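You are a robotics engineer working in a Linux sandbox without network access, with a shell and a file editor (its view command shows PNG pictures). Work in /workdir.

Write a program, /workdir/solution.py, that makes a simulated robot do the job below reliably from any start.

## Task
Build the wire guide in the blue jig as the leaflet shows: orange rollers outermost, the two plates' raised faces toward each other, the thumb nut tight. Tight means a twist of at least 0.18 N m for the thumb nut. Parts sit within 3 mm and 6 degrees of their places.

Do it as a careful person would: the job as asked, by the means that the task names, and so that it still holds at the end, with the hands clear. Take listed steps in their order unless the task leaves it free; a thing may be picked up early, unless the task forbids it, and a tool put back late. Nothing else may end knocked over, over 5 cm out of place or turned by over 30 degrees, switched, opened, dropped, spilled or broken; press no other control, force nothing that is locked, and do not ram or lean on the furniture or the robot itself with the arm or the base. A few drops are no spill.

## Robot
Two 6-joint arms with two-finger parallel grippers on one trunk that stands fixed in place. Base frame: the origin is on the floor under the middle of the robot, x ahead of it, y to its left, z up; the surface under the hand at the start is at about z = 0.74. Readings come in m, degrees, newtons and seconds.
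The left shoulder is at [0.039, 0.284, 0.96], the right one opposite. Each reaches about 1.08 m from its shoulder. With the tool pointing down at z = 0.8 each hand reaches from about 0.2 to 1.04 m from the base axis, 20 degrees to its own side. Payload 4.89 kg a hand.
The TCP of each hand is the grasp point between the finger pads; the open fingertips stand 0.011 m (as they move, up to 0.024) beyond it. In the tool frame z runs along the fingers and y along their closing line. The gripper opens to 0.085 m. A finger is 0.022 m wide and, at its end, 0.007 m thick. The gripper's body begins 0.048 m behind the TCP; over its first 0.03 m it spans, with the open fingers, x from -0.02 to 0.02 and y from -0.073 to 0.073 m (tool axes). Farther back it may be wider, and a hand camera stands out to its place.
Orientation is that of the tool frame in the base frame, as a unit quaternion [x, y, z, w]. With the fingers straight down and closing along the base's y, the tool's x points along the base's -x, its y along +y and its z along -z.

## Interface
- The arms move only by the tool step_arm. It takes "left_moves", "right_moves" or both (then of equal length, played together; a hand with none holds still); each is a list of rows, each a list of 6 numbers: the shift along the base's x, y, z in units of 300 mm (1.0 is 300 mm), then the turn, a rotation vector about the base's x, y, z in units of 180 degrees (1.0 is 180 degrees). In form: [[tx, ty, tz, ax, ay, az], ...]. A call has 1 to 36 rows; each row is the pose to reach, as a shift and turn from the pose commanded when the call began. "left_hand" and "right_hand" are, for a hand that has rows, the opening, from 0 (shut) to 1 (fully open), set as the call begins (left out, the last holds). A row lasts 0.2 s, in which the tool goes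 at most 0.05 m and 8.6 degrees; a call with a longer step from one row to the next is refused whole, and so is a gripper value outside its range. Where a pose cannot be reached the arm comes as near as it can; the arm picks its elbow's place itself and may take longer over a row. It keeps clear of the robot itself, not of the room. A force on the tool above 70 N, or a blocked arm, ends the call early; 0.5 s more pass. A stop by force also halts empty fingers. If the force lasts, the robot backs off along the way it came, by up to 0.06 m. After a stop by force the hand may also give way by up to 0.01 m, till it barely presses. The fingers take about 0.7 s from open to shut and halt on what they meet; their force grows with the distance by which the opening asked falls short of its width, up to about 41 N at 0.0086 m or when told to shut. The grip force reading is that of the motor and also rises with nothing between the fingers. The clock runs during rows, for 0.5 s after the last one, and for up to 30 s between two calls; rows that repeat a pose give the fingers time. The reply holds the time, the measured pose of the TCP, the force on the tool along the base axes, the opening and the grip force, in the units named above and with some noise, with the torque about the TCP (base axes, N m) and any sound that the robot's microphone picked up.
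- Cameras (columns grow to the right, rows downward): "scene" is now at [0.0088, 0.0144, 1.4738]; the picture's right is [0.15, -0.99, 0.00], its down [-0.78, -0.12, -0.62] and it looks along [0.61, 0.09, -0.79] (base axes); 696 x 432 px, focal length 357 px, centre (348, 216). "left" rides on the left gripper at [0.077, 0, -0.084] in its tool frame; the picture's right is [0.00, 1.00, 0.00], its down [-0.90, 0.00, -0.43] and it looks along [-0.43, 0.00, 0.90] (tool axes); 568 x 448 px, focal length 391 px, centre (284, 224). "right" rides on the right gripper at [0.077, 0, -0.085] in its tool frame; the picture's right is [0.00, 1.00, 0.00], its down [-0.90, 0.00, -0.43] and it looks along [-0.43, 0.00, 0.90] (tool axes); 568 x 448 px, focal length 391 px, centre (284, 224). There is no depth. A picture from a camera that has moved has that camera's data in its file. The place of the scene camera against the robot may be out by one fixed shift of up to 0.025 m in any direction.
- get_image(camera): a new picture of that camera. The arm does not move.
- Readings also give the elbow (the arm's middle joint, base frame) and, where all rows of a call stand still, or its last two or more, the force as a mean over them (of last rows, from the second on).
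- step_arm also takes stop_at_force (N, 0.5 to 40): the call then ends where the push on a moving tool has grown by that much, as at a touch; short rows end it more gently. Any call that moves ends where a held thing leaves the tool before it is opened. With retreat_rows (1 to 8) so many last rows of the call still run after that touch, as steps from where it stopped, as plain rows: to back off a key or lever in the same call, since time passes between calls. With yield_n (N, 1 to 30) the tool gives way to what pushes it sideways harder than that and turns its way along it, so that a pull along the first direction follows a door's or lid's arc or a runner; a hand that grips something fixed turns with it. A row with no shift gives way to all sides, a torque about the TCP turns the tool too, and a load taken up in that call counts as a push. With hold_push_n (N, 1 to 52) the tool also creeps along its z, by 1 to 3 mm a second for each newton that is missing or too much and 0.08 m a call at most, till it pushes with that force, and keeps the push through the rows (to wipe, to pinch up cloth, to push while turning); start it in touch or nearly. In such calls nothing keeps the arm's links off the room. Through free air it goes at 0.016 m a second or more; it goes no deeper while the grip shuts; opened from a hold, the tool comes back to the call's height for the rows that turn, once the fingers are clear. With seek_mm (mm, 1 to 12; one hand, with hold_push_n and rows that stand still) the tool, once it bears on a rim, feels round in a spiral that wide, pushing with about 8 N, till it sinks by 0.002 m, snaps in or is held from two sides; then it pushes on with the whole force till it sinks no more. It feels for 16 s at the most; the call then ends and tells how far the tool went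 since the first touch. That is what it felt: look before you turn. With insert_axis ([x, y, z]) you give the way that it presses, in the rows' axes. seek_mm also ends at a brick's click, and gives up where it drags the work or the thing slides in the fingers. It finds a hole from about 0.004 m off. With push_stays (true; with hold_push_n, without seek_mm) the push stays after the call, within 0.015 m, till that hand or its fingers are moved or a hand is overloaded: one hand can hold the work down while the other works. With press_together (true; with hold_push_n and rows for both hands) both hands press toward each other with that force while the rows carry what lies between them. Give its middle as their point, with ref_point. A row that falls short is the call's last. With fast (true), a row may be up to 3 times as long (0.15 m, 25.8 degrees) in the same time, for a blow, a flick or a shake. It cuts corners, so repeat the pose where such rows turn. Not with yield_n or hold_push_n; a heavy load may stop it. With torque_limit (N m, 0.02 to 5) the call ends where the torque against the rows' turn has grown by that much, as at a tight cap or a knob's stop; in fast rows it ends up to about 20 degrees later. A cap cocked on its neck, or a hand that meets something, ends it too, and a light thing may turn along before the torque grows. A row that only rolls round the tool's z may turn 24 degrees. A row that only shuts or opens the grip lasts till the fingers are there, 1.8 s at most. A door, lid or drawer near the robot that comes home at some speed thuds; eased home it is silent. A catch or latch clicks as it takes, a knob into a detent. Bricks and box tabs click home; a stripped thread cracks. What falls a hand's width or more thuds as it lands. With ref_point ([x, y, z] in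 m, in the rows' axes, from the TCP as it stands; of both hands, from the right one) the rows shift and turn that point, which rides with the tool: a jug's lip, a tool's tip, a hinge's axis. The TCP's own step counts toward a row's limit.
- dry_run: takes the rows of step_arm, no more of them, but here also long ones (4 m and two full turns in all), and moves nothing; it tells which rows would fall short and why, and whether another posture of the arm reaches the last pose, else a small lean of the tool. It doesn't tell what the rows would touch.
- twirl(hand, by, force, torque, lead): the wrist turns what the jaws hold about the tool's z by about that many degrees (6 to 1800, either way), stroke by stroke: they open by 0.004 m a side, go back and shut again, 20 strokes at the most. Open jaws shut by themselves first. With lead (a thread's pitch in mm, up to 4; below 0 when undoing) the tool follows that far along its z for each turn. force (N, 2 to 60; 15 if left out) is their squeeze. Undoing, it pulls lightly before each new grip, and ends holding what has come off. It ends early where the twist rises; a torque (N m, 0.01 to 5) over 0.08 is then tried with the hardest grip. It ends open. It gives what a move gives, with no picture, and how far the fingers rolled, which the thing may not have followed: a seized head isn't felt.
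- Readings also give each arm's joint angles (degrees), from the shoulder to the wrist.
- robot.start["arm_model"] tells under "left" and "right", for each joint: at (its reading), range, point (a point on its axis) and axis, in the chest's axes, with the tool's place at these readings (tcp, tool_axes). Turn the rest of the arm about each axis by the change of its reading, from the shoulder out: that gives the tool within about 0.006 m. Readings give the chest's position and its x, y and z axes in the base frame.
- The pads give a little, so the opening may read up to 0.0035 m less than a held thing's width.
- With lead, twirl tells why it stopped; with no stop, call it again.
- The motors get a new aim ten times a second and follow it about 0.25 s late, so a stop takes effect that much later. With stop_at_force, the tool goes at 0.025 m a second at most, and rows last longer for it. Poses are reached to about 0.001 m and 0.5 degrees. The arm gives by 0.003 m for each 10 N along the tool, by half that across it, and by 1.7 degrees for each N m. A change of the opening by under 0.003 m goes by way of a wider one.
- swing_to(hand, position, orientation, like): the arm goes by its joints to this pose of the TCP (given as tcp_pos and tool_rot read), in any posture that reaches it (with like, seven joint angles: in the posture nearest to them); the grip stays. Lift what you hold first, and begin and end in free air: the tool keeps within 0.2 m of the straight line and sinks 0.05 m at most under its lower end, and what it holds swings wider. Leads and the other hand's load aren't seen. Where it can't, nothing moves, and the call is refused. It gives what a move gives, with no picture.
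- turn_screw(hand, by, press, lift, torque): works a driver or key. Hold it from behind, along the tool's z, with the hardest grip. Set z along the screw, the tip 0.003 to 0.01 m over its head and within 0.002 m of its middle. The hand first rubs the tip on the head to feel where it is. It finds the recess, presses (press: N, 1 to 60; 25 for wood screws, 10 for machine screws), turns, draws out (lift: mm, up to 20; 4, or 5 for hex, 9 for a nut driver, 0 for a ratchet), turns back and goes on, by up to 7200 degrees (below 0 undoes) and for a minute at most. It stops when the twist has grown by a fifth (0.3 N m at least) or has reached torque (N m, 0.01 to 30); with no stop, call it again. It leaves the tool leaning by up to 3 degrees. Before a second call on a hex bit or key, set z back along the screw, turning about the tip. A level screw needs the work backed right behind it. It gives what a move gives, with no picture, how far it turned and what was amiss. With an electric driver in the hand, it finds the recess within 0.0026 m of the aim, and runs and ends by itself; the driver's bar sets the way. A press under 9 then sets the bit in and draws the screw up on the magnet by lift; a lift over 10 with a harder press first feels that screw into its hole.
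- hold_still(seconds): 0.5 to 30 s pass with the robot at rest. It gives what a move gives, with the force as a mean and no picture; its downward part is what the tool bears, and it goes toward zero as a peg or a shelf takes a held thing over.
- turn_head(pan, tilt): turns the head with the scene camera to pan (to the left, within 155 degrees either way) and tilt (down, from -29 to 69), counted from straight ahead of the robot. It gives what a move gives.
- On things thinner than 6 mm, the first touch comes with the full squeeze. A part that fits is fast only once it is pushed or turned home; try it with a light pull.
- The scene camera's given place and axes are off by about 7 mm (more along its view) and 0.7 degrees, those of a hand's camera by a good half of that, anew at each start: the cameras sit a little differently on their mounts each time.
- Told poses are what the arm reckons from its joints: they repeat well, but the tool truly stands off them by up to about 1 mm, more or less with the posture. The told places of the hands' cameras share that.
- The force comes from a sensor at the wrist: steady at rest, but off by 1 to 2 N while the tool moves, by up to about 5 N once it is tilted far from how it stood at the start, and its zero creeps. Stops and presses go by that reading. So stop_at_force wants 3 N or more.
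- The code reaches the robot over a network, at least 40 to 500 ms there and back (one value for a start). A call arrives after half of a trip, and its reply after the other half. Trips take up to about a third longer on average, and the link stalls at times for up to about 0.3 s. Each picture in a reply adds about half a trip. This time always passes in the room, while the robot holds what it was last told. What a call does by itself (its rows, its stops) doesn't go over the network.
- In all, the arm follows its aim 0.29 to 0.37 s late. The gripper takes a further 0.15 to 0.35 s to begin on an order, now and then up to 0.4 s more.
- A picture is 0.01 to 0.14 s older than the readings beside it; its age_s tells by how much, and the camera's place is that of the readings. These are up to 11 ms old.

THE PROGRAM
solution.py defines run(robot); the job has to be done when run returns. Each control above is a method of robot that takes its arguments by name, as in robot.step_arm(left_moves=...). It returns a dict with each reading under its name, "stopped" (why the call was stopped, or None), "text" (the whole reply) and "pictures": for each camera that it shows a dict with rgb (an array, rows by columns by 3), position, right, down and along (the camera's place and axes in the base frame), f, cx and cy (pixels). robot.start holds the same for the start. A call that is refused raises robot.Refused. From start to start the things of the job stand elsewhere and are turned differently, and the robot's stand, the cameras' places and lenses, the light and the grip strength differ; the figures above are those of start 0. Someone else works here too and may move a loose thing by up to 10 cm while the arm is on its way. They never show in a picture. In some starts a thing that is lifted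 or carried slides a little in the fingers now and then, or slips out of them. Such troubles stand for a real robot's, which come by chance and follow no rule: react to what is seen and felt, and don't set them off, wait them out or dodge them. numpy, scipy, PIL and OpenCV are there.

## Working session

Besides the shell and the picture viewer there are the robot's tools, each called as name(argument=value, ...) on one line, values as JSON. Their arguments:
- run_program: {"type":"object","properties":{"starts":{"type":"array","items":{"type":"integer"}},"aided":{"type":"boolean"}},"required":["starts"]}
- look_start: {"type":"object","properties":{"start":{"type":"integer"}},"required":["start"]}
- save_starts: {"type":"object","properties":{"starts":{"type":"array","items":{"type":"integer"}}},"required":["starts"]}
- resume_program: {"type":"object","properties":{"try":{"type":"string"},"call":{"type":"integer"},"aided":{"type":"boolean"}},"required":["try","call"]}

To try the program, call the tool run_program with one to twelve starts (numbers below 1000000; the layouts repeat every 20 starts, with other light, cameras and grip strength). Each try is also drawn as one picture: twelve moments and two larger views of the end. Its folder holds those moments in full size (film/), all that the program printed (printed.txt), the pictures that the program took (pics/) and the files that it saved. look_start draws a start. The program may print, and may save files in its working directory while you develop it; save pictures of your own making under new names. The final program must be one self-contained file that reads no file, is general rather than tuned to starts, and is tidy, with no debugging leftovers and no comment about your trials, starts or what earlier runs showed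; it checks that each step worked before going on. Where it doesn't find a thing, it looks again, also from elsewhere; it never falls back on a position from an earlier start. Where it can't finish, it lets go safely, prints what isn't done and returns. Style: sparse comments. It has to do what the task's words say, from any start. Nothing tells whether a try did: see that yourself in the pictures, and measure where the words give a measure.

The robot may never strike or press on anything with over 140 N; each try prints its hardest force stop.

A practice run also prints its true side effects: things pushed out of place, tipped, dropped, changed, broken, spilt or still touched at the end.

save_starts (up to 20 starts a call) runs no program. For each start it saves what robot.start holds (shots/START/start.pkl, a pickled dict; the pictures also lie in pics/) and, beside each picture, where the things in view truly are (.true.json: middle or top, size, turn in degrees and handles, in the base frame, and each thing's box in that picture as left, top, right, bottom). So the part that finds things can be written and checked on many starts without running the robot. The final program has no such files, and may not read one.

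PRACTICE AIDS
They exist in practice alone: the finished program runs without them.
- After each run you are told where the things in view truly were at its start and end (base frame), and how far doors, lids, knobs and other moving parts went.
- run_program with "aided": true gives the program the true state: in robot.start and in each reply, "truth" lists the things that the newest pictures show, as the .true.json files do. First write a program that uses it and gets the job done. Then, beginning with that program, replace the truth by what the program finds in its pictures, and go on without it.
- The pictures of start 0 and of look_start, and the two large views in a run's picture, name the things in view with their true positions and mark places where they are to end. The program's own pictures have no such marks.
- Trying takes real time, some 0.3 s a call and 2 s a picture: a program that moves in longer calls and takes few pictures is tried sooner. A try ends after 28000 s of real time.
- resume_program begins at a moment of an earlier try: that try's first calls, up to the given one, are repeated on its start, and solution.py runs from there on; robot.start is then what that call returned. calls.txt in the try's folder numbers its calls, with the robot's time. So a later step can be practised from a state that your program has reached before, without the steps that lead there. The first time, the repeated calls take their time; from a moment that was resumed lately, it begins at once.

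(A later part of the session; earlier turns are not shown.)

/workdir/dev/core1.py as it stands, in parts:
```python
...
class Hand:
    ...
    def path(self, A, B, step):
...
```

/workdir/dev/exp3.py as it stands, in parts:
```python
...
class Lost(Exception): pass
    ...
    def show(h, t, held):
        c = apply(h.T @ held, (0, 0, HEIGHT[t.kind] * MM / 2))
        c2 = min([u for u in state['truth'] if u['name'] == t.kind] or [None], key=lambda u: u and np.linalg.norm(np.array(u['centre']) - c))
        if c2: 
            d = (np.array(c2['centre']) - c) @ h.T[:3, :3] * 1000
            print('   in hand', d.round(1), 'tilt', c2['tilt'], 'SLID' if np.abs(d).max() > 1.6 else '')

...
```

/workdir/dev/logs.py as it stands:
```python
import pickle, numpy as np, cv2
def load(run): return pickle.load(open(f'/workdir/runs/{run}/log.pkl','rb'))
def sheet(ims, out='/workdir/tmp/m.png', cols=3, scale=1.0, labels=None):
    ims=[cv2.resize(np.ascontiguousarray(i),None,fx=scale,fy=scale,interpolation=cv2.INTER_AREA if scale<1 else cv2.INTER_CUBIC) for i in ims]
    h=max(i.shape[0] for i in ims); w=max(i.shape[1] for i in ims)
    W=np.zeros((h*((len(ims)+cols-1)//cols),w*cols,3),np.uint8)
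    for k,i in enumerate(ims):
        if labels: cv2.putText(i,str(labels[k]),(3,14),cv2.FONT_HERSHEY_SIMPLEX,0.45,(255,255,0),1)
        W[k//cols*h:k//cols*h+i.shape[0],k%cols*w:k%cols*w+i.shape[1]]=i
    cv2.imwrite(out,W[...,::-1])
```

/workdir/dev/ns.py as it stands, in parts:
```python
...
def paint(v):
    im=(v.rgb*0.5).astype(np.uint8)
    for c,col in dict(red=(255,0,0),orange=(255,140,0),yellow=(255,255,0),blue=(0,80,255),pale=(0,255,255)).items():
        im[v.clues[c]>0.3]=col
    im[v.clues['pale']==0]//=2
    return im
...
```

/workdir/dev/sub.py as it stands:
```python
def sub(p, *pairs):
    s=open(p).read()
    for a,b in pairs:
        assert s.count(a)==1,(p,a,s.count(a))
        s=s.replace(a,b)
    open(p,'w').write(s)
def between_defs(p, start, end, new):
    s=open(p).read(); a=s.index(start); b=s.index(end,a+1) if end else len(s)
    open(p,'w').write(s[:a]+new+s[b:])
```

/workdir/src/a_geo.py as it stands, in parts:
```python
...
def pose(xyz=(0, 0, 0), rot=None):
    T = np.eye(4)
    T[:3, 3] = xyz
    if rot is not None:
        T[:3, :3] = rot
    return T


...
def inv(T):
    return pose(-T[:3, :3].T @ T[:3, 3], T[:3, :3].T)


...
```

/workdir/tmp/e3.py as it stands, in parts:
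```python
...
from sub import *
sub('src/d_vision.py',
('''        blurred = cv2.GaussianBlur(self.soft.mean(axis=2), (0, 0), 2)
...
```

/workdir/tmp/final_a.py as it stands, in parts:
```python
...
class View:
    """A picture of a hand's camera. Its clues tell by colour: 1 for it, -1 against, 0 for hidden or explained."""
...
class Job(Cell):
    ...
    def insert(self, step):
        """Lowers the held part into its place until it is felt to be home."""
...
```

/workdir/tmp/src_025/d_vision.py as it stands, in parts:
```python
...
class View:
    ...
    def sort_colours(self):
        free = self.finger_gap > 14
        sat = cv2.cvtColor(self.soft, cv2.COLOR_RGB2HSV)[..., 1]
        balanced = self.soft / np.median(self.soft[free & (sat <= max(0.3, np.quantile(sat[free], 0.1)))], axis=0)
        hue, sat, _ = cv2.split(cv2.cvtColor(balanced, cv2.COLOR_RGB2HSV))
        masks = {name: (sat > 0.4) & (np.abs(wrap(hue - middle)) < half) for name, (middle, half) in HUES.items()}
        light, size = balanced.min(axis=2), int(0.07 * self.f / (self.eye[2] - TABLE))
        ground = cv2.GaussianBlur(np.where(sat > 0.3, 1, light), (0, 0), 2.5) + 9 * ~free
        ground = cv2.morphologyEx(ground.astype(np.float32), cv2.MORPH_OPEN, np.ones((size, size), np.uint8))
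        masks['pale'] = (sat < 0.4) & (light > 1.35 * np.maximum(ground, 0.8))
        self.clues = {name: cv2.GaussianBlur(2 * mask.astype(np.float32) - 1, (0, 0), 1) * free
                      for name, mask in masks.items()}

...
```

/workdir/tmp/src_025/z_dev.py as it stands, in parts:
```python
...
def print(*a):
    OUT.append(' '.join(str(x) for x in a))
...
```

View /workdir/tmp/m.png

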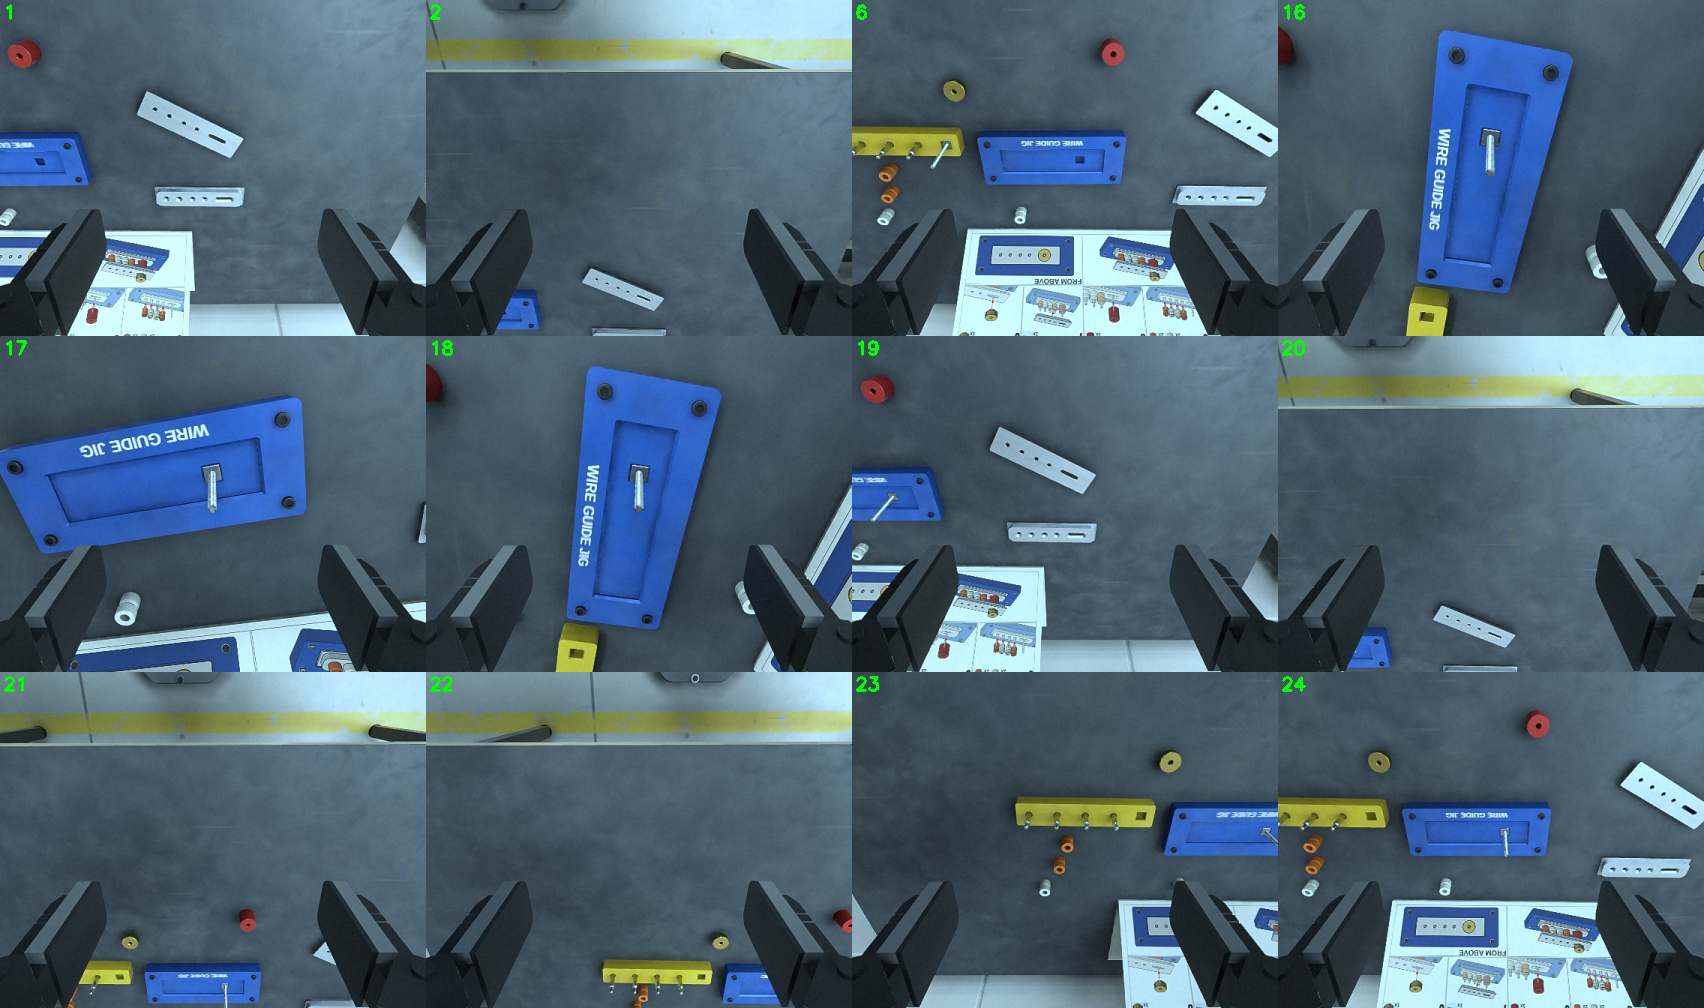

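```bash
cd /workdir && cat > dev/pics.py <<'P'
from ns import *
import json
NOMINAL=pose((0.077,0,-0.084),(lambda u:u[0]@u[2])(np.linalg.svd(np.c_[(0,1,0),(-0.9,0,-0.43),(-0.43,0,0.9)])))
def files(run,side='left'):
    return sorted(glob.glob(f'/workdir/runs/{run}/pics/*_{side}.png'),key=lambda f:int(f.split('/')[-1].split('_')[0]))
def view_of(f,opening=0.085):
    j=json.load(open(f[:-4]+'.json')); j['rgb']=np.ascontiguousarray(cv2.imread(f)[...,::-1])
    u,_,vt=np.linalg.svd(np.c_[j['right'],j['down'],j['along']]); C=pose(j['position'],u@vt)
    v=View(j,C@inv(NOMINAL),NOMINAL,opening); v.rgb=j['rgb']; return v
P
python3 - <<'P'
import sys; sys.path.insert(0,'dev')
from pics import *
fs=files('027_start2017'); V=[view_of(f) for f in fs[1:7]]
for v in V:
    free=v.finger_gap>14; sat=cv2.cvtColor(v.soft,cv2.COLOR_RGB2HSV)[...,1]
    sel=free&(sat<=max(0.3,np.quantile(sat[free],0.1)))
    print('median all',np.median(v.soft[free],axis=0).round(),'sat q',np.quantile(sat[free],[.1,.5,.9]).round(2),'reference',np.median(v.soft[sel],axis=0).round(),'share',round(sel.sum()/free.sum(),2))
cv2.imwrite('tmp/m.png',np.vstack([np.hstack([cv2.resize(paint(v),(426,336)) for v in V[k:k+3]]) for k in (0,3)])[...,::-1])
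P
```

```text
median all [ 84. 108. 125.] sat q [0.25 0.31 0.34] reference [159. 194. 212.] share 0.22
median all [ 79. 100. 111.] sat q [0.25 0.32 0.34] reference [143. 173. 172.] share 0.25
median all [ 80. 104. 115.] sat q [0.24 0.31 0.35] reference [120. 147. 154.] share 0.26
median all [68. 88. 96.] sat q [0.25 0.32 0.35] reference [104. 128. 135.] share 0.25
median all [63. 82. 93.] sat q [0.26 0.32 0.37] reference [ 89. 108. 115.] share 0.18
median all [ 75.  97. 112.] sat q [0.21 0.31 0.64] reference [174. 213. 227.] share 0.25
```

View /workdir/tmp/m.png

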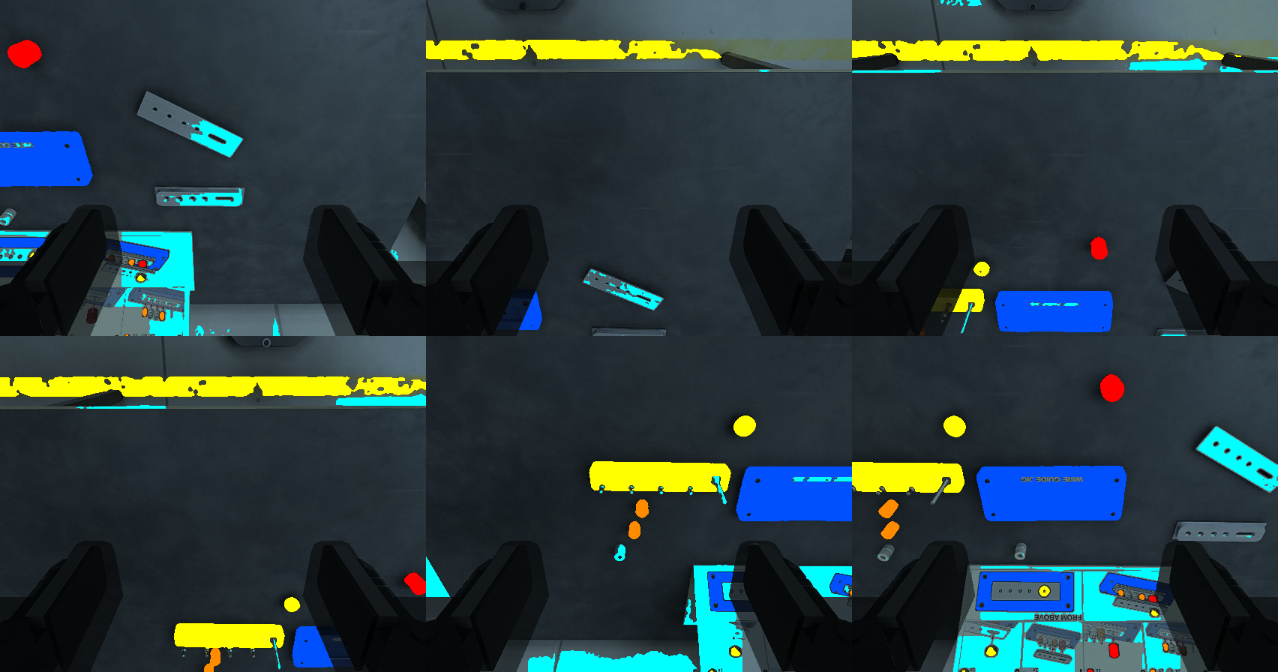

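save_starts(starts=[5000,5001,5002,5003,5004,5005,5006,5007,5008,5009,5010,5011,5012,5013,5014,5015,5016,5017,5018,5019])

```text
shots/5000: start.pkl, pics/000_scene.true.json, pics/000_right.true.json, pics/000_left.true.json
shots/5001: start.pkl, pics/000_scene.true.json, pics/000_right.true.json, pics/000_left.true.json
shots/5002: start.pkl, pics/000_scene.true.json, pics/000_right.true.json, pics/000_left.true.json
shots/5003: start.pkl, pics/000_scene.true.json, pics/000_right.true.json, pics/000_left.true.json
shots/5004: start.pkl, pics/000_scene.true.json, pics/000_right.true.json, pics/000_left.true.json
shots/5005: start.pkl, pics/000_scene.true.json, pics/000_right.true.json, pics/000_left.true.json
shots/5006: start.pkl, pics/000_scene.true.json, pics/000_right.true.json, pics/000_left.true.json
shots/5007: start.pkl, pics/000_scene.true.json, pics/000_right.true.json, pics/000_left.true.json
shots/5008: start.pkl, pics/000_scene.true.json, pics/000_right.true.json, pics/000_left.true.json
shots/5009: start.pkl, pics/000_scene.true.json, pics/000_right.true.json, pics/000_left.true.json
shots/5010: start.pkl, pics/000_scene.true.json, pics/000_right.true.json, pics/000_left.true.json
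shots/5011: start.pkl, pics/000_scene.true.json, pics/000_right.true.json, pics/000_left.true.json
shots/5012: start.pkl, pics/000_scene.true.json, pics/000_right.true.json, pics/000_left.true.json
shots/5013: start.pkl, pics/000_scene.true.json, pics/000_right.true.json, pics/000_left.true.json
shots/5014: start.pkl, pics/000_scene.true.json, pics/000_right.true.json, pics/000_left.true.json
shots/5015: start.pkl, pics/000_scene.true.json, pics/000_right.true.json, pics/000_left.true.json
shots/5016: start.pkl, pics/000_scene.true.json, pics/000_right.true.json, pics/000_left.true.json
shots/5017: start.pkl, pics/000_scene.true.json, pics/000_right.true.json, pics/000_left.true.json
shots/5018: start.pkl, pics/000_scene.true.json, pics/000_right.true.json, pics/000_left.true.json
shots/5019: start.pkl, pics/000_scene.true.json, pics/000_right.true.json, pics/000_left.true.json
```

save_starts(starts=[5020,5021,5022,5023,5024,5025,5026,5027,5028,5029,5030,5031,5032,5033,5034,5035,5036,5037,5038,5039])

```text
shots/5020: start.pkl, pics/000_scene.true.json, pics/000_right.true.json, pics/000_left.true.json
shots/5021: start.pkl, pics/000_scene.true.json, pics/000_right.true.json, pics/000_left.true.json
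shots/5022: start.pkl, pics/000_scene.true.json, pics/000_right.true.json, pics/000_left.true.json
shots/5023: start.pkl, pics/000_scene.true.json, pics/000_right.true.json, pics/000_left.true.json
shots/5024: start.pkl, pics/000_scene.true.json, pics/000_right.true.json, pics/000_left.true.json
shots/5025: start.pkl, pics/000_scene.true.json, pics/000_right.true.json, pics/000_left.true.json
shots/5026: start.pkl, pics/000_scene.true.json, pics/000_right.true.json, pics/000_left.true.json
shots/5027: start.pkl, pics/000_scene.true.json, pics/000_right.true.json, pics/000_left.true.json
shots/5028: start.pkl, pics/000_scene.true.json, pics/000_right.true.json, pics/000_left.true.json
shots/5029: start.pkl, pics/000_scene.true.json, pics/000_right.true.json, pics/000_left.true.json
shots/5030: start.pkl, pics/000_scene.true.json, pics/000_right.true.json, pics/000_left.true.json
shots/5031: start.pkl, pics/000_scene.true.json, pics/000_right.true.json, pics/000_left.true.json
shots/5032: start.pkl, pics/000_scene.true.json, pics/000_right.true.json, pics/000_left.true.json
shots/5033: start.pkl, pics/000_scene.true.json, pics/000_right.true.json, pics/000_left.true.json
shots/5034: start.pkl, pics/000_scene.true.json, pics/000_right.true.json, pics/000_left.true.json
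shots/5035: start.pkl, pics/000_scene.true.json, pics/000_right.true.json, pics/000_left.true.json
shots/5036: start.pkl, pics/000_scene.true.json, pics/000_right.true.json, pics/000_left.true.json
shots/5037: start.pkl, pics/000_scene.true.json, pics/000_right.true.json, pics/000_left.true.json
shots/5038: start.pkl, pics/000_scene.true.json, pics/000_right.true.json, pics/000_left.true.json
shots/5039: start.pkl, pics/000_scene.true.json, pics/000_right.true.json, pics/000_left.true.json
```

save_starts(starts=[5040,5041,5042,5043,5044,5045,5046,5047,5048,5049,5050,5051,5052,5053,5054,5055,5056,5057,5058,5059])

```text
shots/5040: start.pkl, pics/000_scene.true.json, pics/000_right.true.json, pics/000_left.true.json
shots/5041: start.pkl, pics/000_scene.true.json, pics/000_right.true.json, pics/000_left.true.json
shots/5042: start.pkl, pics/000_scene.true.json, pics/000_right.true.json, pics/000_left.true.json
shots/5043: start.pkl, pics/000_scene.true.json, pics/000_right.true.json, pics/000_left.true.json
shots/5044: start.pkl, pics/000_scene.true.json, pics/000_right.true.json, pics/000_left.true.json
shots/5045: start.pkl, pics/000_scene.true.json, pics/000_right.true.json, pics/000_left.true.json
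shots/5046: start.pkl, pics/000_scene.true.json, pics/000_right.true.json, pics/000_left.true.json
shots/5047: start.pkl, pics/000_scene.true.json, pics/000_right.true.json, pics/000_left.true.json
shots/5048: start.pkl, pics/000_scene.true.json, pics/000_right.true.json, pics/000_left.true.json
shots/5049: start.pkl, pics/000_scene.true.json, pics/000_right.true.json, pics/000_left.true.json
shots/5050: start.pkl, pics/000_scene.true.json, pics/000_right.true.json, pics/000_left.true.json
shots/5051: start.pkl, pics/000_scene.true.json, pics/000_right.true.json, pics/000_left.true.json
shots/5052: start.pkl, pics/000_scene.true.json, pics/000_right.true.json, pics/000_left.true.json
shots/5053: start.pkl, pics/000_scene.true.json, pics/000_right.true.json, pics/000_left.true.json
shots/5054: start.pkl, pics/000_scene.true.json, pics/000_right.true.json, pics/000_left.true.json
shots/5055: start.pkl, pics/000_scene.true.json, pics/000_right.true.json, pics/000_left.true.json
shots/5056: start.pkl, pics/000_scene.true.json, pics/000_right.true.json, pics/000_left.true.json
shots/5057: start.pkl, pics/000_scene.true.json, pics/000_right.true.json, pics/000_left.true.json
shots/5058: start.pkl, pics/000_scene.true.json, pics/000_right.true.json, pics/000_left.true.json
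shots/5059: start.pkl, pics/000_scene.true.json, pics/000_right.true.json, pics/000_left.true.json
```

```bash
cd /workdir && python3 - <<'P'
import glob,cv2,numpy as np
rows=[]
for d in sorted(glob.glob('shots/*'))+sorted(glob.glob('runs/02[5-7]_*')):
    for side in ('left','right'):
        f=d+f'/pics/000_{side}.png'; im=cv2.imread(f)
        if im is None: continue
        im=im[...,::-1].astype(np.float32); top=im[:260]; s=cv2.GaussianBlur(top,(0,0),0.7)
        v=s.mean(axis=2); sel=(v>np.quantile(v,.15))&(v<np.quantile(v,.5))
        m=np.median(s[sel],axis=0); hp=(top-cv2.GaussianBlur(top,(0,0),2))[sel]
        rows.append((d.split('/')[1],side,1-m.min()/m.max(),m[0]/m[1],m[2]/m[1],m[1],1.48*np.median(abs(hp))))
A=np.array([r[2:] for r in rows]); print(len(rows))
for k,n in enumerate(['sat','r/g','b/g','g','grain']): print(n,np.quantile(A[:,k],[0,.05,.25,.5,.75,.95,1]).round(2))
L=[r for r in rows if r[1]=='left']; show=lambda r:f'{r[0]} sat {r[2]:.2f} r/g {r[3]:.2f} b/g {r[4]:.2f} g {r[5]:.0f} grain {r[6]:.1f}'
for name,key in (('most saturated',lambda r:-r[2]),('warmest',lambda r:r[4]-r[3]),('darkest',lambda r:r[5]),('brightest',lambda r:-r[5]),('grainiest',lambda r:-r[6])):
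    print(name); [print('  ',show(r)) for r in sorted(L,key=key)[:5]]
P
```

```text
220
sat [0.01 0.01 0.03 0.05 0.08 0.13 0.31]
r/g [0.78 0.96 1.   1.02 1.04 1.08 1.13]
b/g [0.86 0.96 1.   1.02 1.05 1.09 1.14]
g [ 59.31  66.56  78.98  85.53  94.04 110.15 129.37]
grain [0.71 0.78 0.95 1.28 1.8  2.34 2.56]
most saturated
   027_start2017 sat 0.31 r/g 0.78 b/g 1.14 g 84 grain 1.8
   026_start1011 sat 0.17 r/g 0.94 b/g 1.13 g 86 grain 1.8
   5000 sat 0.15 r/g 1.11 b/g 0.95 g 91 grain 2.4
   16 sat 0.13 r/g 0.95 b/g 1.09 g 72 grain 0.9
   5006 sat 0.12 r/g 0.96 b/g 1.09 g 76 grain 1.2
warmest
   5000 sat 0.15 r/g 1.11 b/g 0.95 g 91 grain 2.4
   5018 sat 0.12 r/g 1.10 b/g 0.97 g 84 grain 1.1
   026_start1017 sat 0.10 r/g 1.07 b/g 0.97 g 89 grain 1.1
   026_start1015 sat 0.09 r/g 1.08 b/g 0.98 g 83 grain 0.9
   026_start1019 sat 0.10 r/g 1.11 b/g 1.02 g 70 grain 1.4
darkest
   5016 sat 0.05 r/g 1.02 b/g 0.96 g 59 grain 1.1
   5028 sat 0.05 r/g 1.05 b/g 0.99 g 63 grain 2.0
   5027 sat 0.09 r/g 1.00 b/g 1.10 g 65 grain 2.1
   18 sat 0.03 r/g 0.98 b/g 1.02 g 65 grain 1.5
   027_start2012 sat 0.08 r/g 0.97 b/g 1.06 g 65 grain 1.0
brightest
   4 sat 0.11 r/g 0.96 b/g 1.08 g 129 grain 0.9
   19 sat 0.02 r/g 1.02 b/g 1.00 g 111 grain 1.1
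   5049 sat 0.03 r/g 1.00 b/g 1.03 g 110 grain 1.3
   5043 sat 0.05 r/g 1.00 b/g 1.05 g 108 grain 2.3
   5026 sat 0.03 r/g 1.03 b/g 1.02 g 108 grain 0.8
grainiest
   1 sat 0.07 r/g 1.01 b/g 1.07 g 91 grain 2.6
   025_start1001 sat 0.01 r/g 1.01 b/g 1.01 g 70 grain 2.5
   5 sat 0.08 r/g 1.00 b/g 1.08 g 84 grain 2.5
   5000 sat 0.15 r/g 1.11 b/g 0.95 g 91 grain 2.4
   5012 sat 0.02 r/g 1.02 b/g 1.03 g 78 grain 2.4
```

```bash
cd /workdir && cp -r src tmp/src_027 && python3 - <<'P'
import sys; sys.path.insert(0,'dev')
from sub import *
sub('src/d_vision.py',
("""        free = self.finger_gap > 14
        sat = cv2.cvtColor(self.soft, cv2.COLOR_RGB2HSV)[..., 1]
        balanced = self.soft / np.median(self.soft[free & (sat <= max(0.3, np.quantile(sat[free], 0.1)))], axis=0)
""","""        free = self.finger_gap > 14
        balanced = self.soft / np.median(self.soft[self.fingers > 0], axis=0)
        sat = cv2.cvtColor(balanced, cv2.COLOR_RGB2HSV)[..., 1]
        balanced /= np.median(balanced[free & (sat <= max(0.3, np.quantile(sat[free], 0.1)))], axis=0)
"""))
P
python3 - <<'P'
import sys; sys.path.insert(0,'/workdir/dev')
from pics import *
# how well do the grey fingers tell the cast?
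for run in ('027_start2017','027_start2000','026_start1011','026_start1019','025_start1001','027_start2012'):
    fs=files(run); out=[]
    for f in fs[1:12]:
        v=view_of(f); m=np.median(v.soft[v.fingers>0],axis=0); out.append([m[0]/m[1],m[2]/m[1],m[1]])
    v=view_of(fs[1]); t=np.median(v.soft[v.finger_gap>14],axis=0)
    out=np.array(out); print(run,'fingers',out.min(axis=0).round(2),out.max(axis=0).round(2),'table',(t/t[1])[[0,2]].round(2))
P
```

```text
027_start2017 fingers [ 0.75  1.09 35.65] [ 0.78  1.18 51.46] table [0.78 1.16]
027_start2000 fingers [ 1.01  1.   34.74] [ 1.06  1.08 47.33] table [1.01 1.07]
026_start1011 fingers [ 0.93  1.06 41.78] [ 0.96  1.17 57.46] table [0.94 1.18]
026_start1019 fingers [ 1.12  0.95 40.79] [ 1.16  1.04 47.84] table [1.1  1.04]
025_start1001 fingers [ 1.02  0.94 34.79] [ 1.05  1.02 52.65] table [1.01 1.02]
027_start2012 fingers [ 0.85  0.92 58.78] [ 0.99  1.13 73.29] table [0.97 1.08]
```

```bash
cd /workdir && python3 - <<'P'
import glob,json,cv2,numpy as np
d='runs/027_start2002'
fs=sorted(glob.glob(d+'/pics/*_left.png')+glob.glob(d+'/pics/*_right.png'),key=lambda f:int(f.split('/')[-1].split('_')[0]))
print(len(fs))
for i,f in enumerate(fs):
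    if i>70:
        j=json.load(open(f[:-4]+'.json')); p=np.array(j['position']); a=np.array(j['along']); q=p+a*(0.76-p[2])/a[2]
        print(i,f.split('/')[-1][:-4].replace('_left',''),np.round(q[:2],2),round(p[2],2),end=' | ')
P
```

```text
274
71 290 [0.61 0.16] 0.84 | 72 303 [0.56 0.18] 0.89 | 73 310 [0.71 0.13] 0.94 | 74 316 [0.71 0.14] 0.93 | 75 319 [ 0.51 -0.02] 0.89 | 76 326 [0.71 0.16] 0.94 | 77 332 [0.71 0.16] 0.93 | 78 335 [ 0.86 -0.15] 0.86 | 79 348 [ 0.59 -0.03] 0.89 | 80 355 [0.71 0.18] 0.94 | 81 361 [0.71 0.18] 0.93 | 82 364 [0.7  0.01] 0.92 | 83 367 [0.7  0.02] 0.9 | 84 370 [0.7  0.01] 0.94 | 85 373 [0.7  0.01] 0.92 | 86 376 [0.69 0.03] 0.89 | 87 384 [0.71 0.21] 0.95 | 88 389 [0.71 0.22] 0.93 | 89 392 [0.78 0.44] 0.92 | 90 395 [0.77 0.44] 0.89 | 91 398 [0.78 0.43] 0.93 | 92 402 [0.78 0.43] 0.92 | 93 406 [0.78 0.46] 0.88 | 94 413 [0.71 0.17] 0.94 | 95 419 [0.71 0.17] 0.95 | 96 422 [ 0.65 -0.1 ] 0.89 | 97 428 [0.76 0.38] 1.12 | 98 430 [0.45 0.38] 1.13 | 99 432 [0.45 0.1 ] 1.14 | 100 434 [ 0.45 -0.18] 1.13 | 101 436 [ 0.76 -0.18] 1.12 | 102 439 [0.77 0.1 ] 1.12 | 103 442 [ 0.79 -0.12] 0.94 | 104 445 [ 0.68 -0.1 ] 0.92 | 105 448 [ 0.68 -0.09] 0.93 | 106 451 [ 0.67 -0.09] 0.89 | 107 454 [ 0.68 -0.09] 0.92 | 108 457 [ 0.75 -0.04] 0.94 | 109 460 [ 0.76 -0.04] 0.91 | 110 463 [ 0.76 -0.03] 0.95 | 111 467 [ 0.75 -0.02] 0.94 | 112 470 [0.72 0.19] 0.99 | 113 473 [0.74 0.21] 0.99 | 114 476 [ 0.77 -0.01] 0.88 | 115 479 [ 0.77 -0.02] 0.92 | 116 482 [ 0.77 -0.02] 0.9 | 117 485 [ 0.77 -0.02] 0.94 | 118 489 [ 0.77 -0.02] 0.92 | 119 493 [ 0.78 -0.02] 0.86 | 120 496 [ 0.78 -0.02] 0.92 | 121 499 [ 0.78 -0.02] 0.9 | 122 502 [ 0.78 -0.02] 0.94 | 123 505 [ 0.78 -0.02] 0.92 | 124 509 [ 0.76 -0.03] 0.86 | 125 512 [ 0.77 -0.03] 0.92 | 126 515 [ 0.77 -0.03] 0.9 | 127 518 [ 0.77 -0.03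] 0.94 | 128 521 [ 0.77 -0.03] 0.92 | 129 524 [ 0.76 -0.02] 0.86 | 130 527 [ 0.76 -0.02] 0.92 | 131 530 [ 0.76 -0.02] 0.9 | 132 534 [ 0.77 -0.02] 0.94 | 133 537 [ 0.77 -0.02] 0.92 | 134 540 [ 0.76 -0.02] 0.86 | 135 543 [ 0.77 -0.02] 0.92 | 136 546 [ 0.76 -0.02] 0.9 | 137 549 [ 0.77 -0.02] 0.94 | 138 552 [ 0.77 -0.02] 0.92 | 139 556 [ 0.77 -0.01] 0.88 | 140 559 [ 0.77 -0.02] 0.92 | 141 562 [ 0.77 -0.02] 0.9 | 142 565 [ 0.77 -0.02] 0.94 | 143 568 [ 0.77 -0.02] 0.92 | 144 571 [ 0.76 -0.02] 0.86 | 145 574 [ 0.76 -0.02] 0.92 | 146 577 [ 0.76 -0.02] 0.9 | 147 580 [ 0.77 -0.02] 0.94 | 148 584 [ 0.77 -0.02] 0.92 | 149 587 [ 0.76 -0.02] 0.86 | 150 590 [ 0.76 -0.02] 0.92 | 151 593 [ 0.76 -0.02] 0.9 | 152 596 [ 0.77 -0.02] 0.94 | 153 599 [ 0.77 -0.02] 0.92 | 154 602 [ 0.77 -0.01] 0.88 | 155 606 [ 0.77 -0.02] 0.92 | 156 609 [ 0.77 -0.02] 0.9 | 157 612 [ 0.77 -0.02] 0.94 | 158 615 [ 0.77 -0.02] 0.92 | 159 619 [ 0.78 -0.02] 0.86 | 160 622 [ 0.78 -0.02] 0.92 | 161 625 [ 0.78 -0.02] 0.9 | 162 628 [ 0.78 -0.02] 0.94 | 163 631 [ 0.78 -0.02] 0.92 | 164 635 [ 0.76 -0.02] 0.86 | 165 638 [ 0.76 -0.02] 0.92 | 166 641 [ 0.76 -0.02] 0.9 | 167 644 [ 0.77 -0.02] 0.94 | 168 647 [ 0.77 -0.02] 0.92 | 169 650 [ 0.77 -0.01] 0.88 | 170 653 [ 0.77 -0.02] 0.92 | 171 656 [ 0.77 -0.02] 0.9 | 172 659 [ 0.77 -0.02] 0.94 | 173 662 [ 0.77 -0.02] 0.92 | 174 666 [ 0.76 -0.  ] 0.9 | 175 669 [ 0.77 -0.02] 0.92 | 176 672 [ 0.77 -0.02] 0.9 | 177 675 [ 0.77 -0.02] 0.94 | 178 678 [ 0.77 -0.02] 0.92 | 179 681 [ 0.76 -0.02] 0.86 | 180 684 [ 0.76 -0.02] 0.92 | 181 687 [ 0.76 -0.02] 0.9 | 182 690 [ 0.77 -0.02] 0.94 | 183 693 [ 0.77 -0.02] 0.92 | 184 697 [ 0.75 -0.01] 0.9 | 185 700 [ 0.76 -0.02] 0.92 | 186 703 [ 0.76 -0.03] 0.9 | 187 706 [ 0.77 -0.02] 0.94 | 188 709 [ 0.76 -0.02] 0.92 | 189 712 [ 0.77 -0.01] 0.88 | 190 715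 [ 0.77 -0.02] 0.92 | 191 718 [ 0.77 -0.02] 0.9 | 192 721 [ 0.77 -0.02] 0.94 | 193 724 [ 0.77 -0.02] 0.92 | 194 728 [ 0.76 -0.  ] 0.9 | 195 731 [ 0.77 -0.02] 0.92 | 196 734 [ 0.77 -0.02] 0.9 | 197 737 [ 0.77 -0.02] 0.94 | 198 740 [ 0.77 -0.02] 0.92 | 199 743 [ 0.76 -0.02] 0.86 | 200 746 [ 0.77 -0.02] 0.92 | 201 749 [ 0.76 -0.02] 0.9 | 202 752 [ 0.77 -0.02] 0.94 | 203 755 [ 0.77 -0.02] 0.92 | 204 758 [ 0.76 -0.02] 0.86 | 205 761 [ 0.76 -0.02] 0.92 | 206 765 [ 0.77 -0.02] 0.9 | 207 768 [ 0.77 -0.02] 0.94 | 208 771 [ 0.77 -0.02] 0.92 | 209 774 [ 0.77 -0.01] 0.88 | 210 777 [ 0.77 -0.02] 0.92 | 211 780 [ 0.77 -0.02] 0.9 | 212 783 [ 0.77 -0.02] 0.94 | 213 786 [ 0.77 -0.02] 0.92 | 214 789 [ 0.75 -0.01] 0.9 | 215 792 [ 0.76 -0.02] 0.92 | 216 795 [ 0.76 -0.02] 0.9 | 217 798 [ 0.77 -0.02] 0.94 | 218 801 [ 0.76 -0.02] 0.92 | 219 805 [ 0.76 -0.02] 0.86 | 220 808 [ 0.77 -0.02] 0.92 | 221 811 [ 0.76 -0.02] 0.9 | 222 814 [ 0.77 -0.02] 0.94 | 223 817 [ 0.77 -0.02] 0.92 | 224 820 [ 0.77 -0.01] 0.88 | 225 823 [ 0.77 -0.02] 0.92 | 226 826 [ 0.77 -0.02] 0.9 | 227 829 [ 0.77 -0.02] 0.94 | 228 832 [ 0.77 -0.02] 0.92 | 229 835 [ 0.76 -0.02] 0.85 | 230 838 [ 0.76 -0.02] 0.92 | 231 842 [ 0.76 -0.02] 0.9 | 232 845 [ 0.77 -0.02] 0.94 | 233 848 [ 0.77 -0.02] 0.92 | 234 851 [ 0.77 -0.01] 0.88 | 235 854 [ 0.77 -0.02] 0.92 | 236 857 [ 0.77 -0.02] 0.9 | 237 860 [ 0.77 -0.02] 0.94 | 238 863 [ 0.77 -0.02] 0.92 | 239 866 [ 0.76 -0.  ] 0.9 | 240 869 [ 0.77 -0.02] 0.92 | 241 872 [ 0.77 -0.02] 0.9 | 242 875 [ 0.77 -0.02] 0.94 | 243 878 [ 0.77 -0.02] 0.92 | 244 883 [ 0.78 -0.02] 0.86 | 245 889 [0.76 0.38] 1.11 | 246 891 [0.45 0.38] 1.13 | 247 893 [0.45 0.1 ] 1.13 | 248 895 [ 0.45 -0.18] 1.13 | 249 897 [ 0.77 -0.18] 1.12 | 250 899 [0.76 0.1 ] 1.12 | 251 901 [0.79 0.46] 1.14 | 252 903 [0.73 0.66] 1.13 | 253 905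 [0.45 0.64] 1.13 | 254 907 [0.45 0.15] 1.13 | 255 909 [ 0.37 -0.33] 1.13 | 256 911 [ 0.73 -0.4 ] 1.1 | 257 913 [ 0.84 -0.13] 1.12 | 258 915 [0.78 0.1 ] 1.13 | 259 918 [0.72 0.2 ] 1.13 | 260 921 [ 0.79 -0.12] 0.94 | 261 925 [ 0.68 -0.1 ] 0.92 | 262 928 [ 0.68 -0.09] 0.93 | 263 931 [ 0.68 -0.09] 0.89 | 264 934 [ 0.68 -0.09] 0.92 | 265 937 [0.74 0.21] 0.99 | 266 940 [0.72 0.19] 0.99 | 267 943 [ 0.68 -0.09] 0.85 | 268 955 [ 0.65 -0.09] 0.89 | 269 962 [0.71 0.21] 0.95 | 270 967 [0.71 0.2 ] 0.97 | 271 973 [0.71 0.22] 0.92 | 272 975 [0.71 0.22] 0.92 | 273 978 [0.71 0.22] 0.92 | 
```

```bash
cd /workdir && python3 - <<'P'
import glob,json,cv2,numpy as np
d='runs/027_start2002'
fs=sorted(glob.glob(d+'/pics/*_left.png')+glob.glob(d+'/pics/*_right.png'),key=lambda f:int(f.split('/')[-1].split('_')[0]))
I=(103,104,105,106,107,108,114,119,120,244,263,267)
ims=[cv2.resize(cv2.imread(fs[i]),(426,336),interpolation=cv2.INTER_AREA) for i in I]
for im,i in zip(ims,I): cv2.putText(im,str(i),(3,18),0,0.6,(0,255,0),2)
cv2.imwrite('tmp/m.png',np.vstack([np.hstack(ims[k:k+4]) for k in (0,4,8)]))
P
```

```text
(no output)
```

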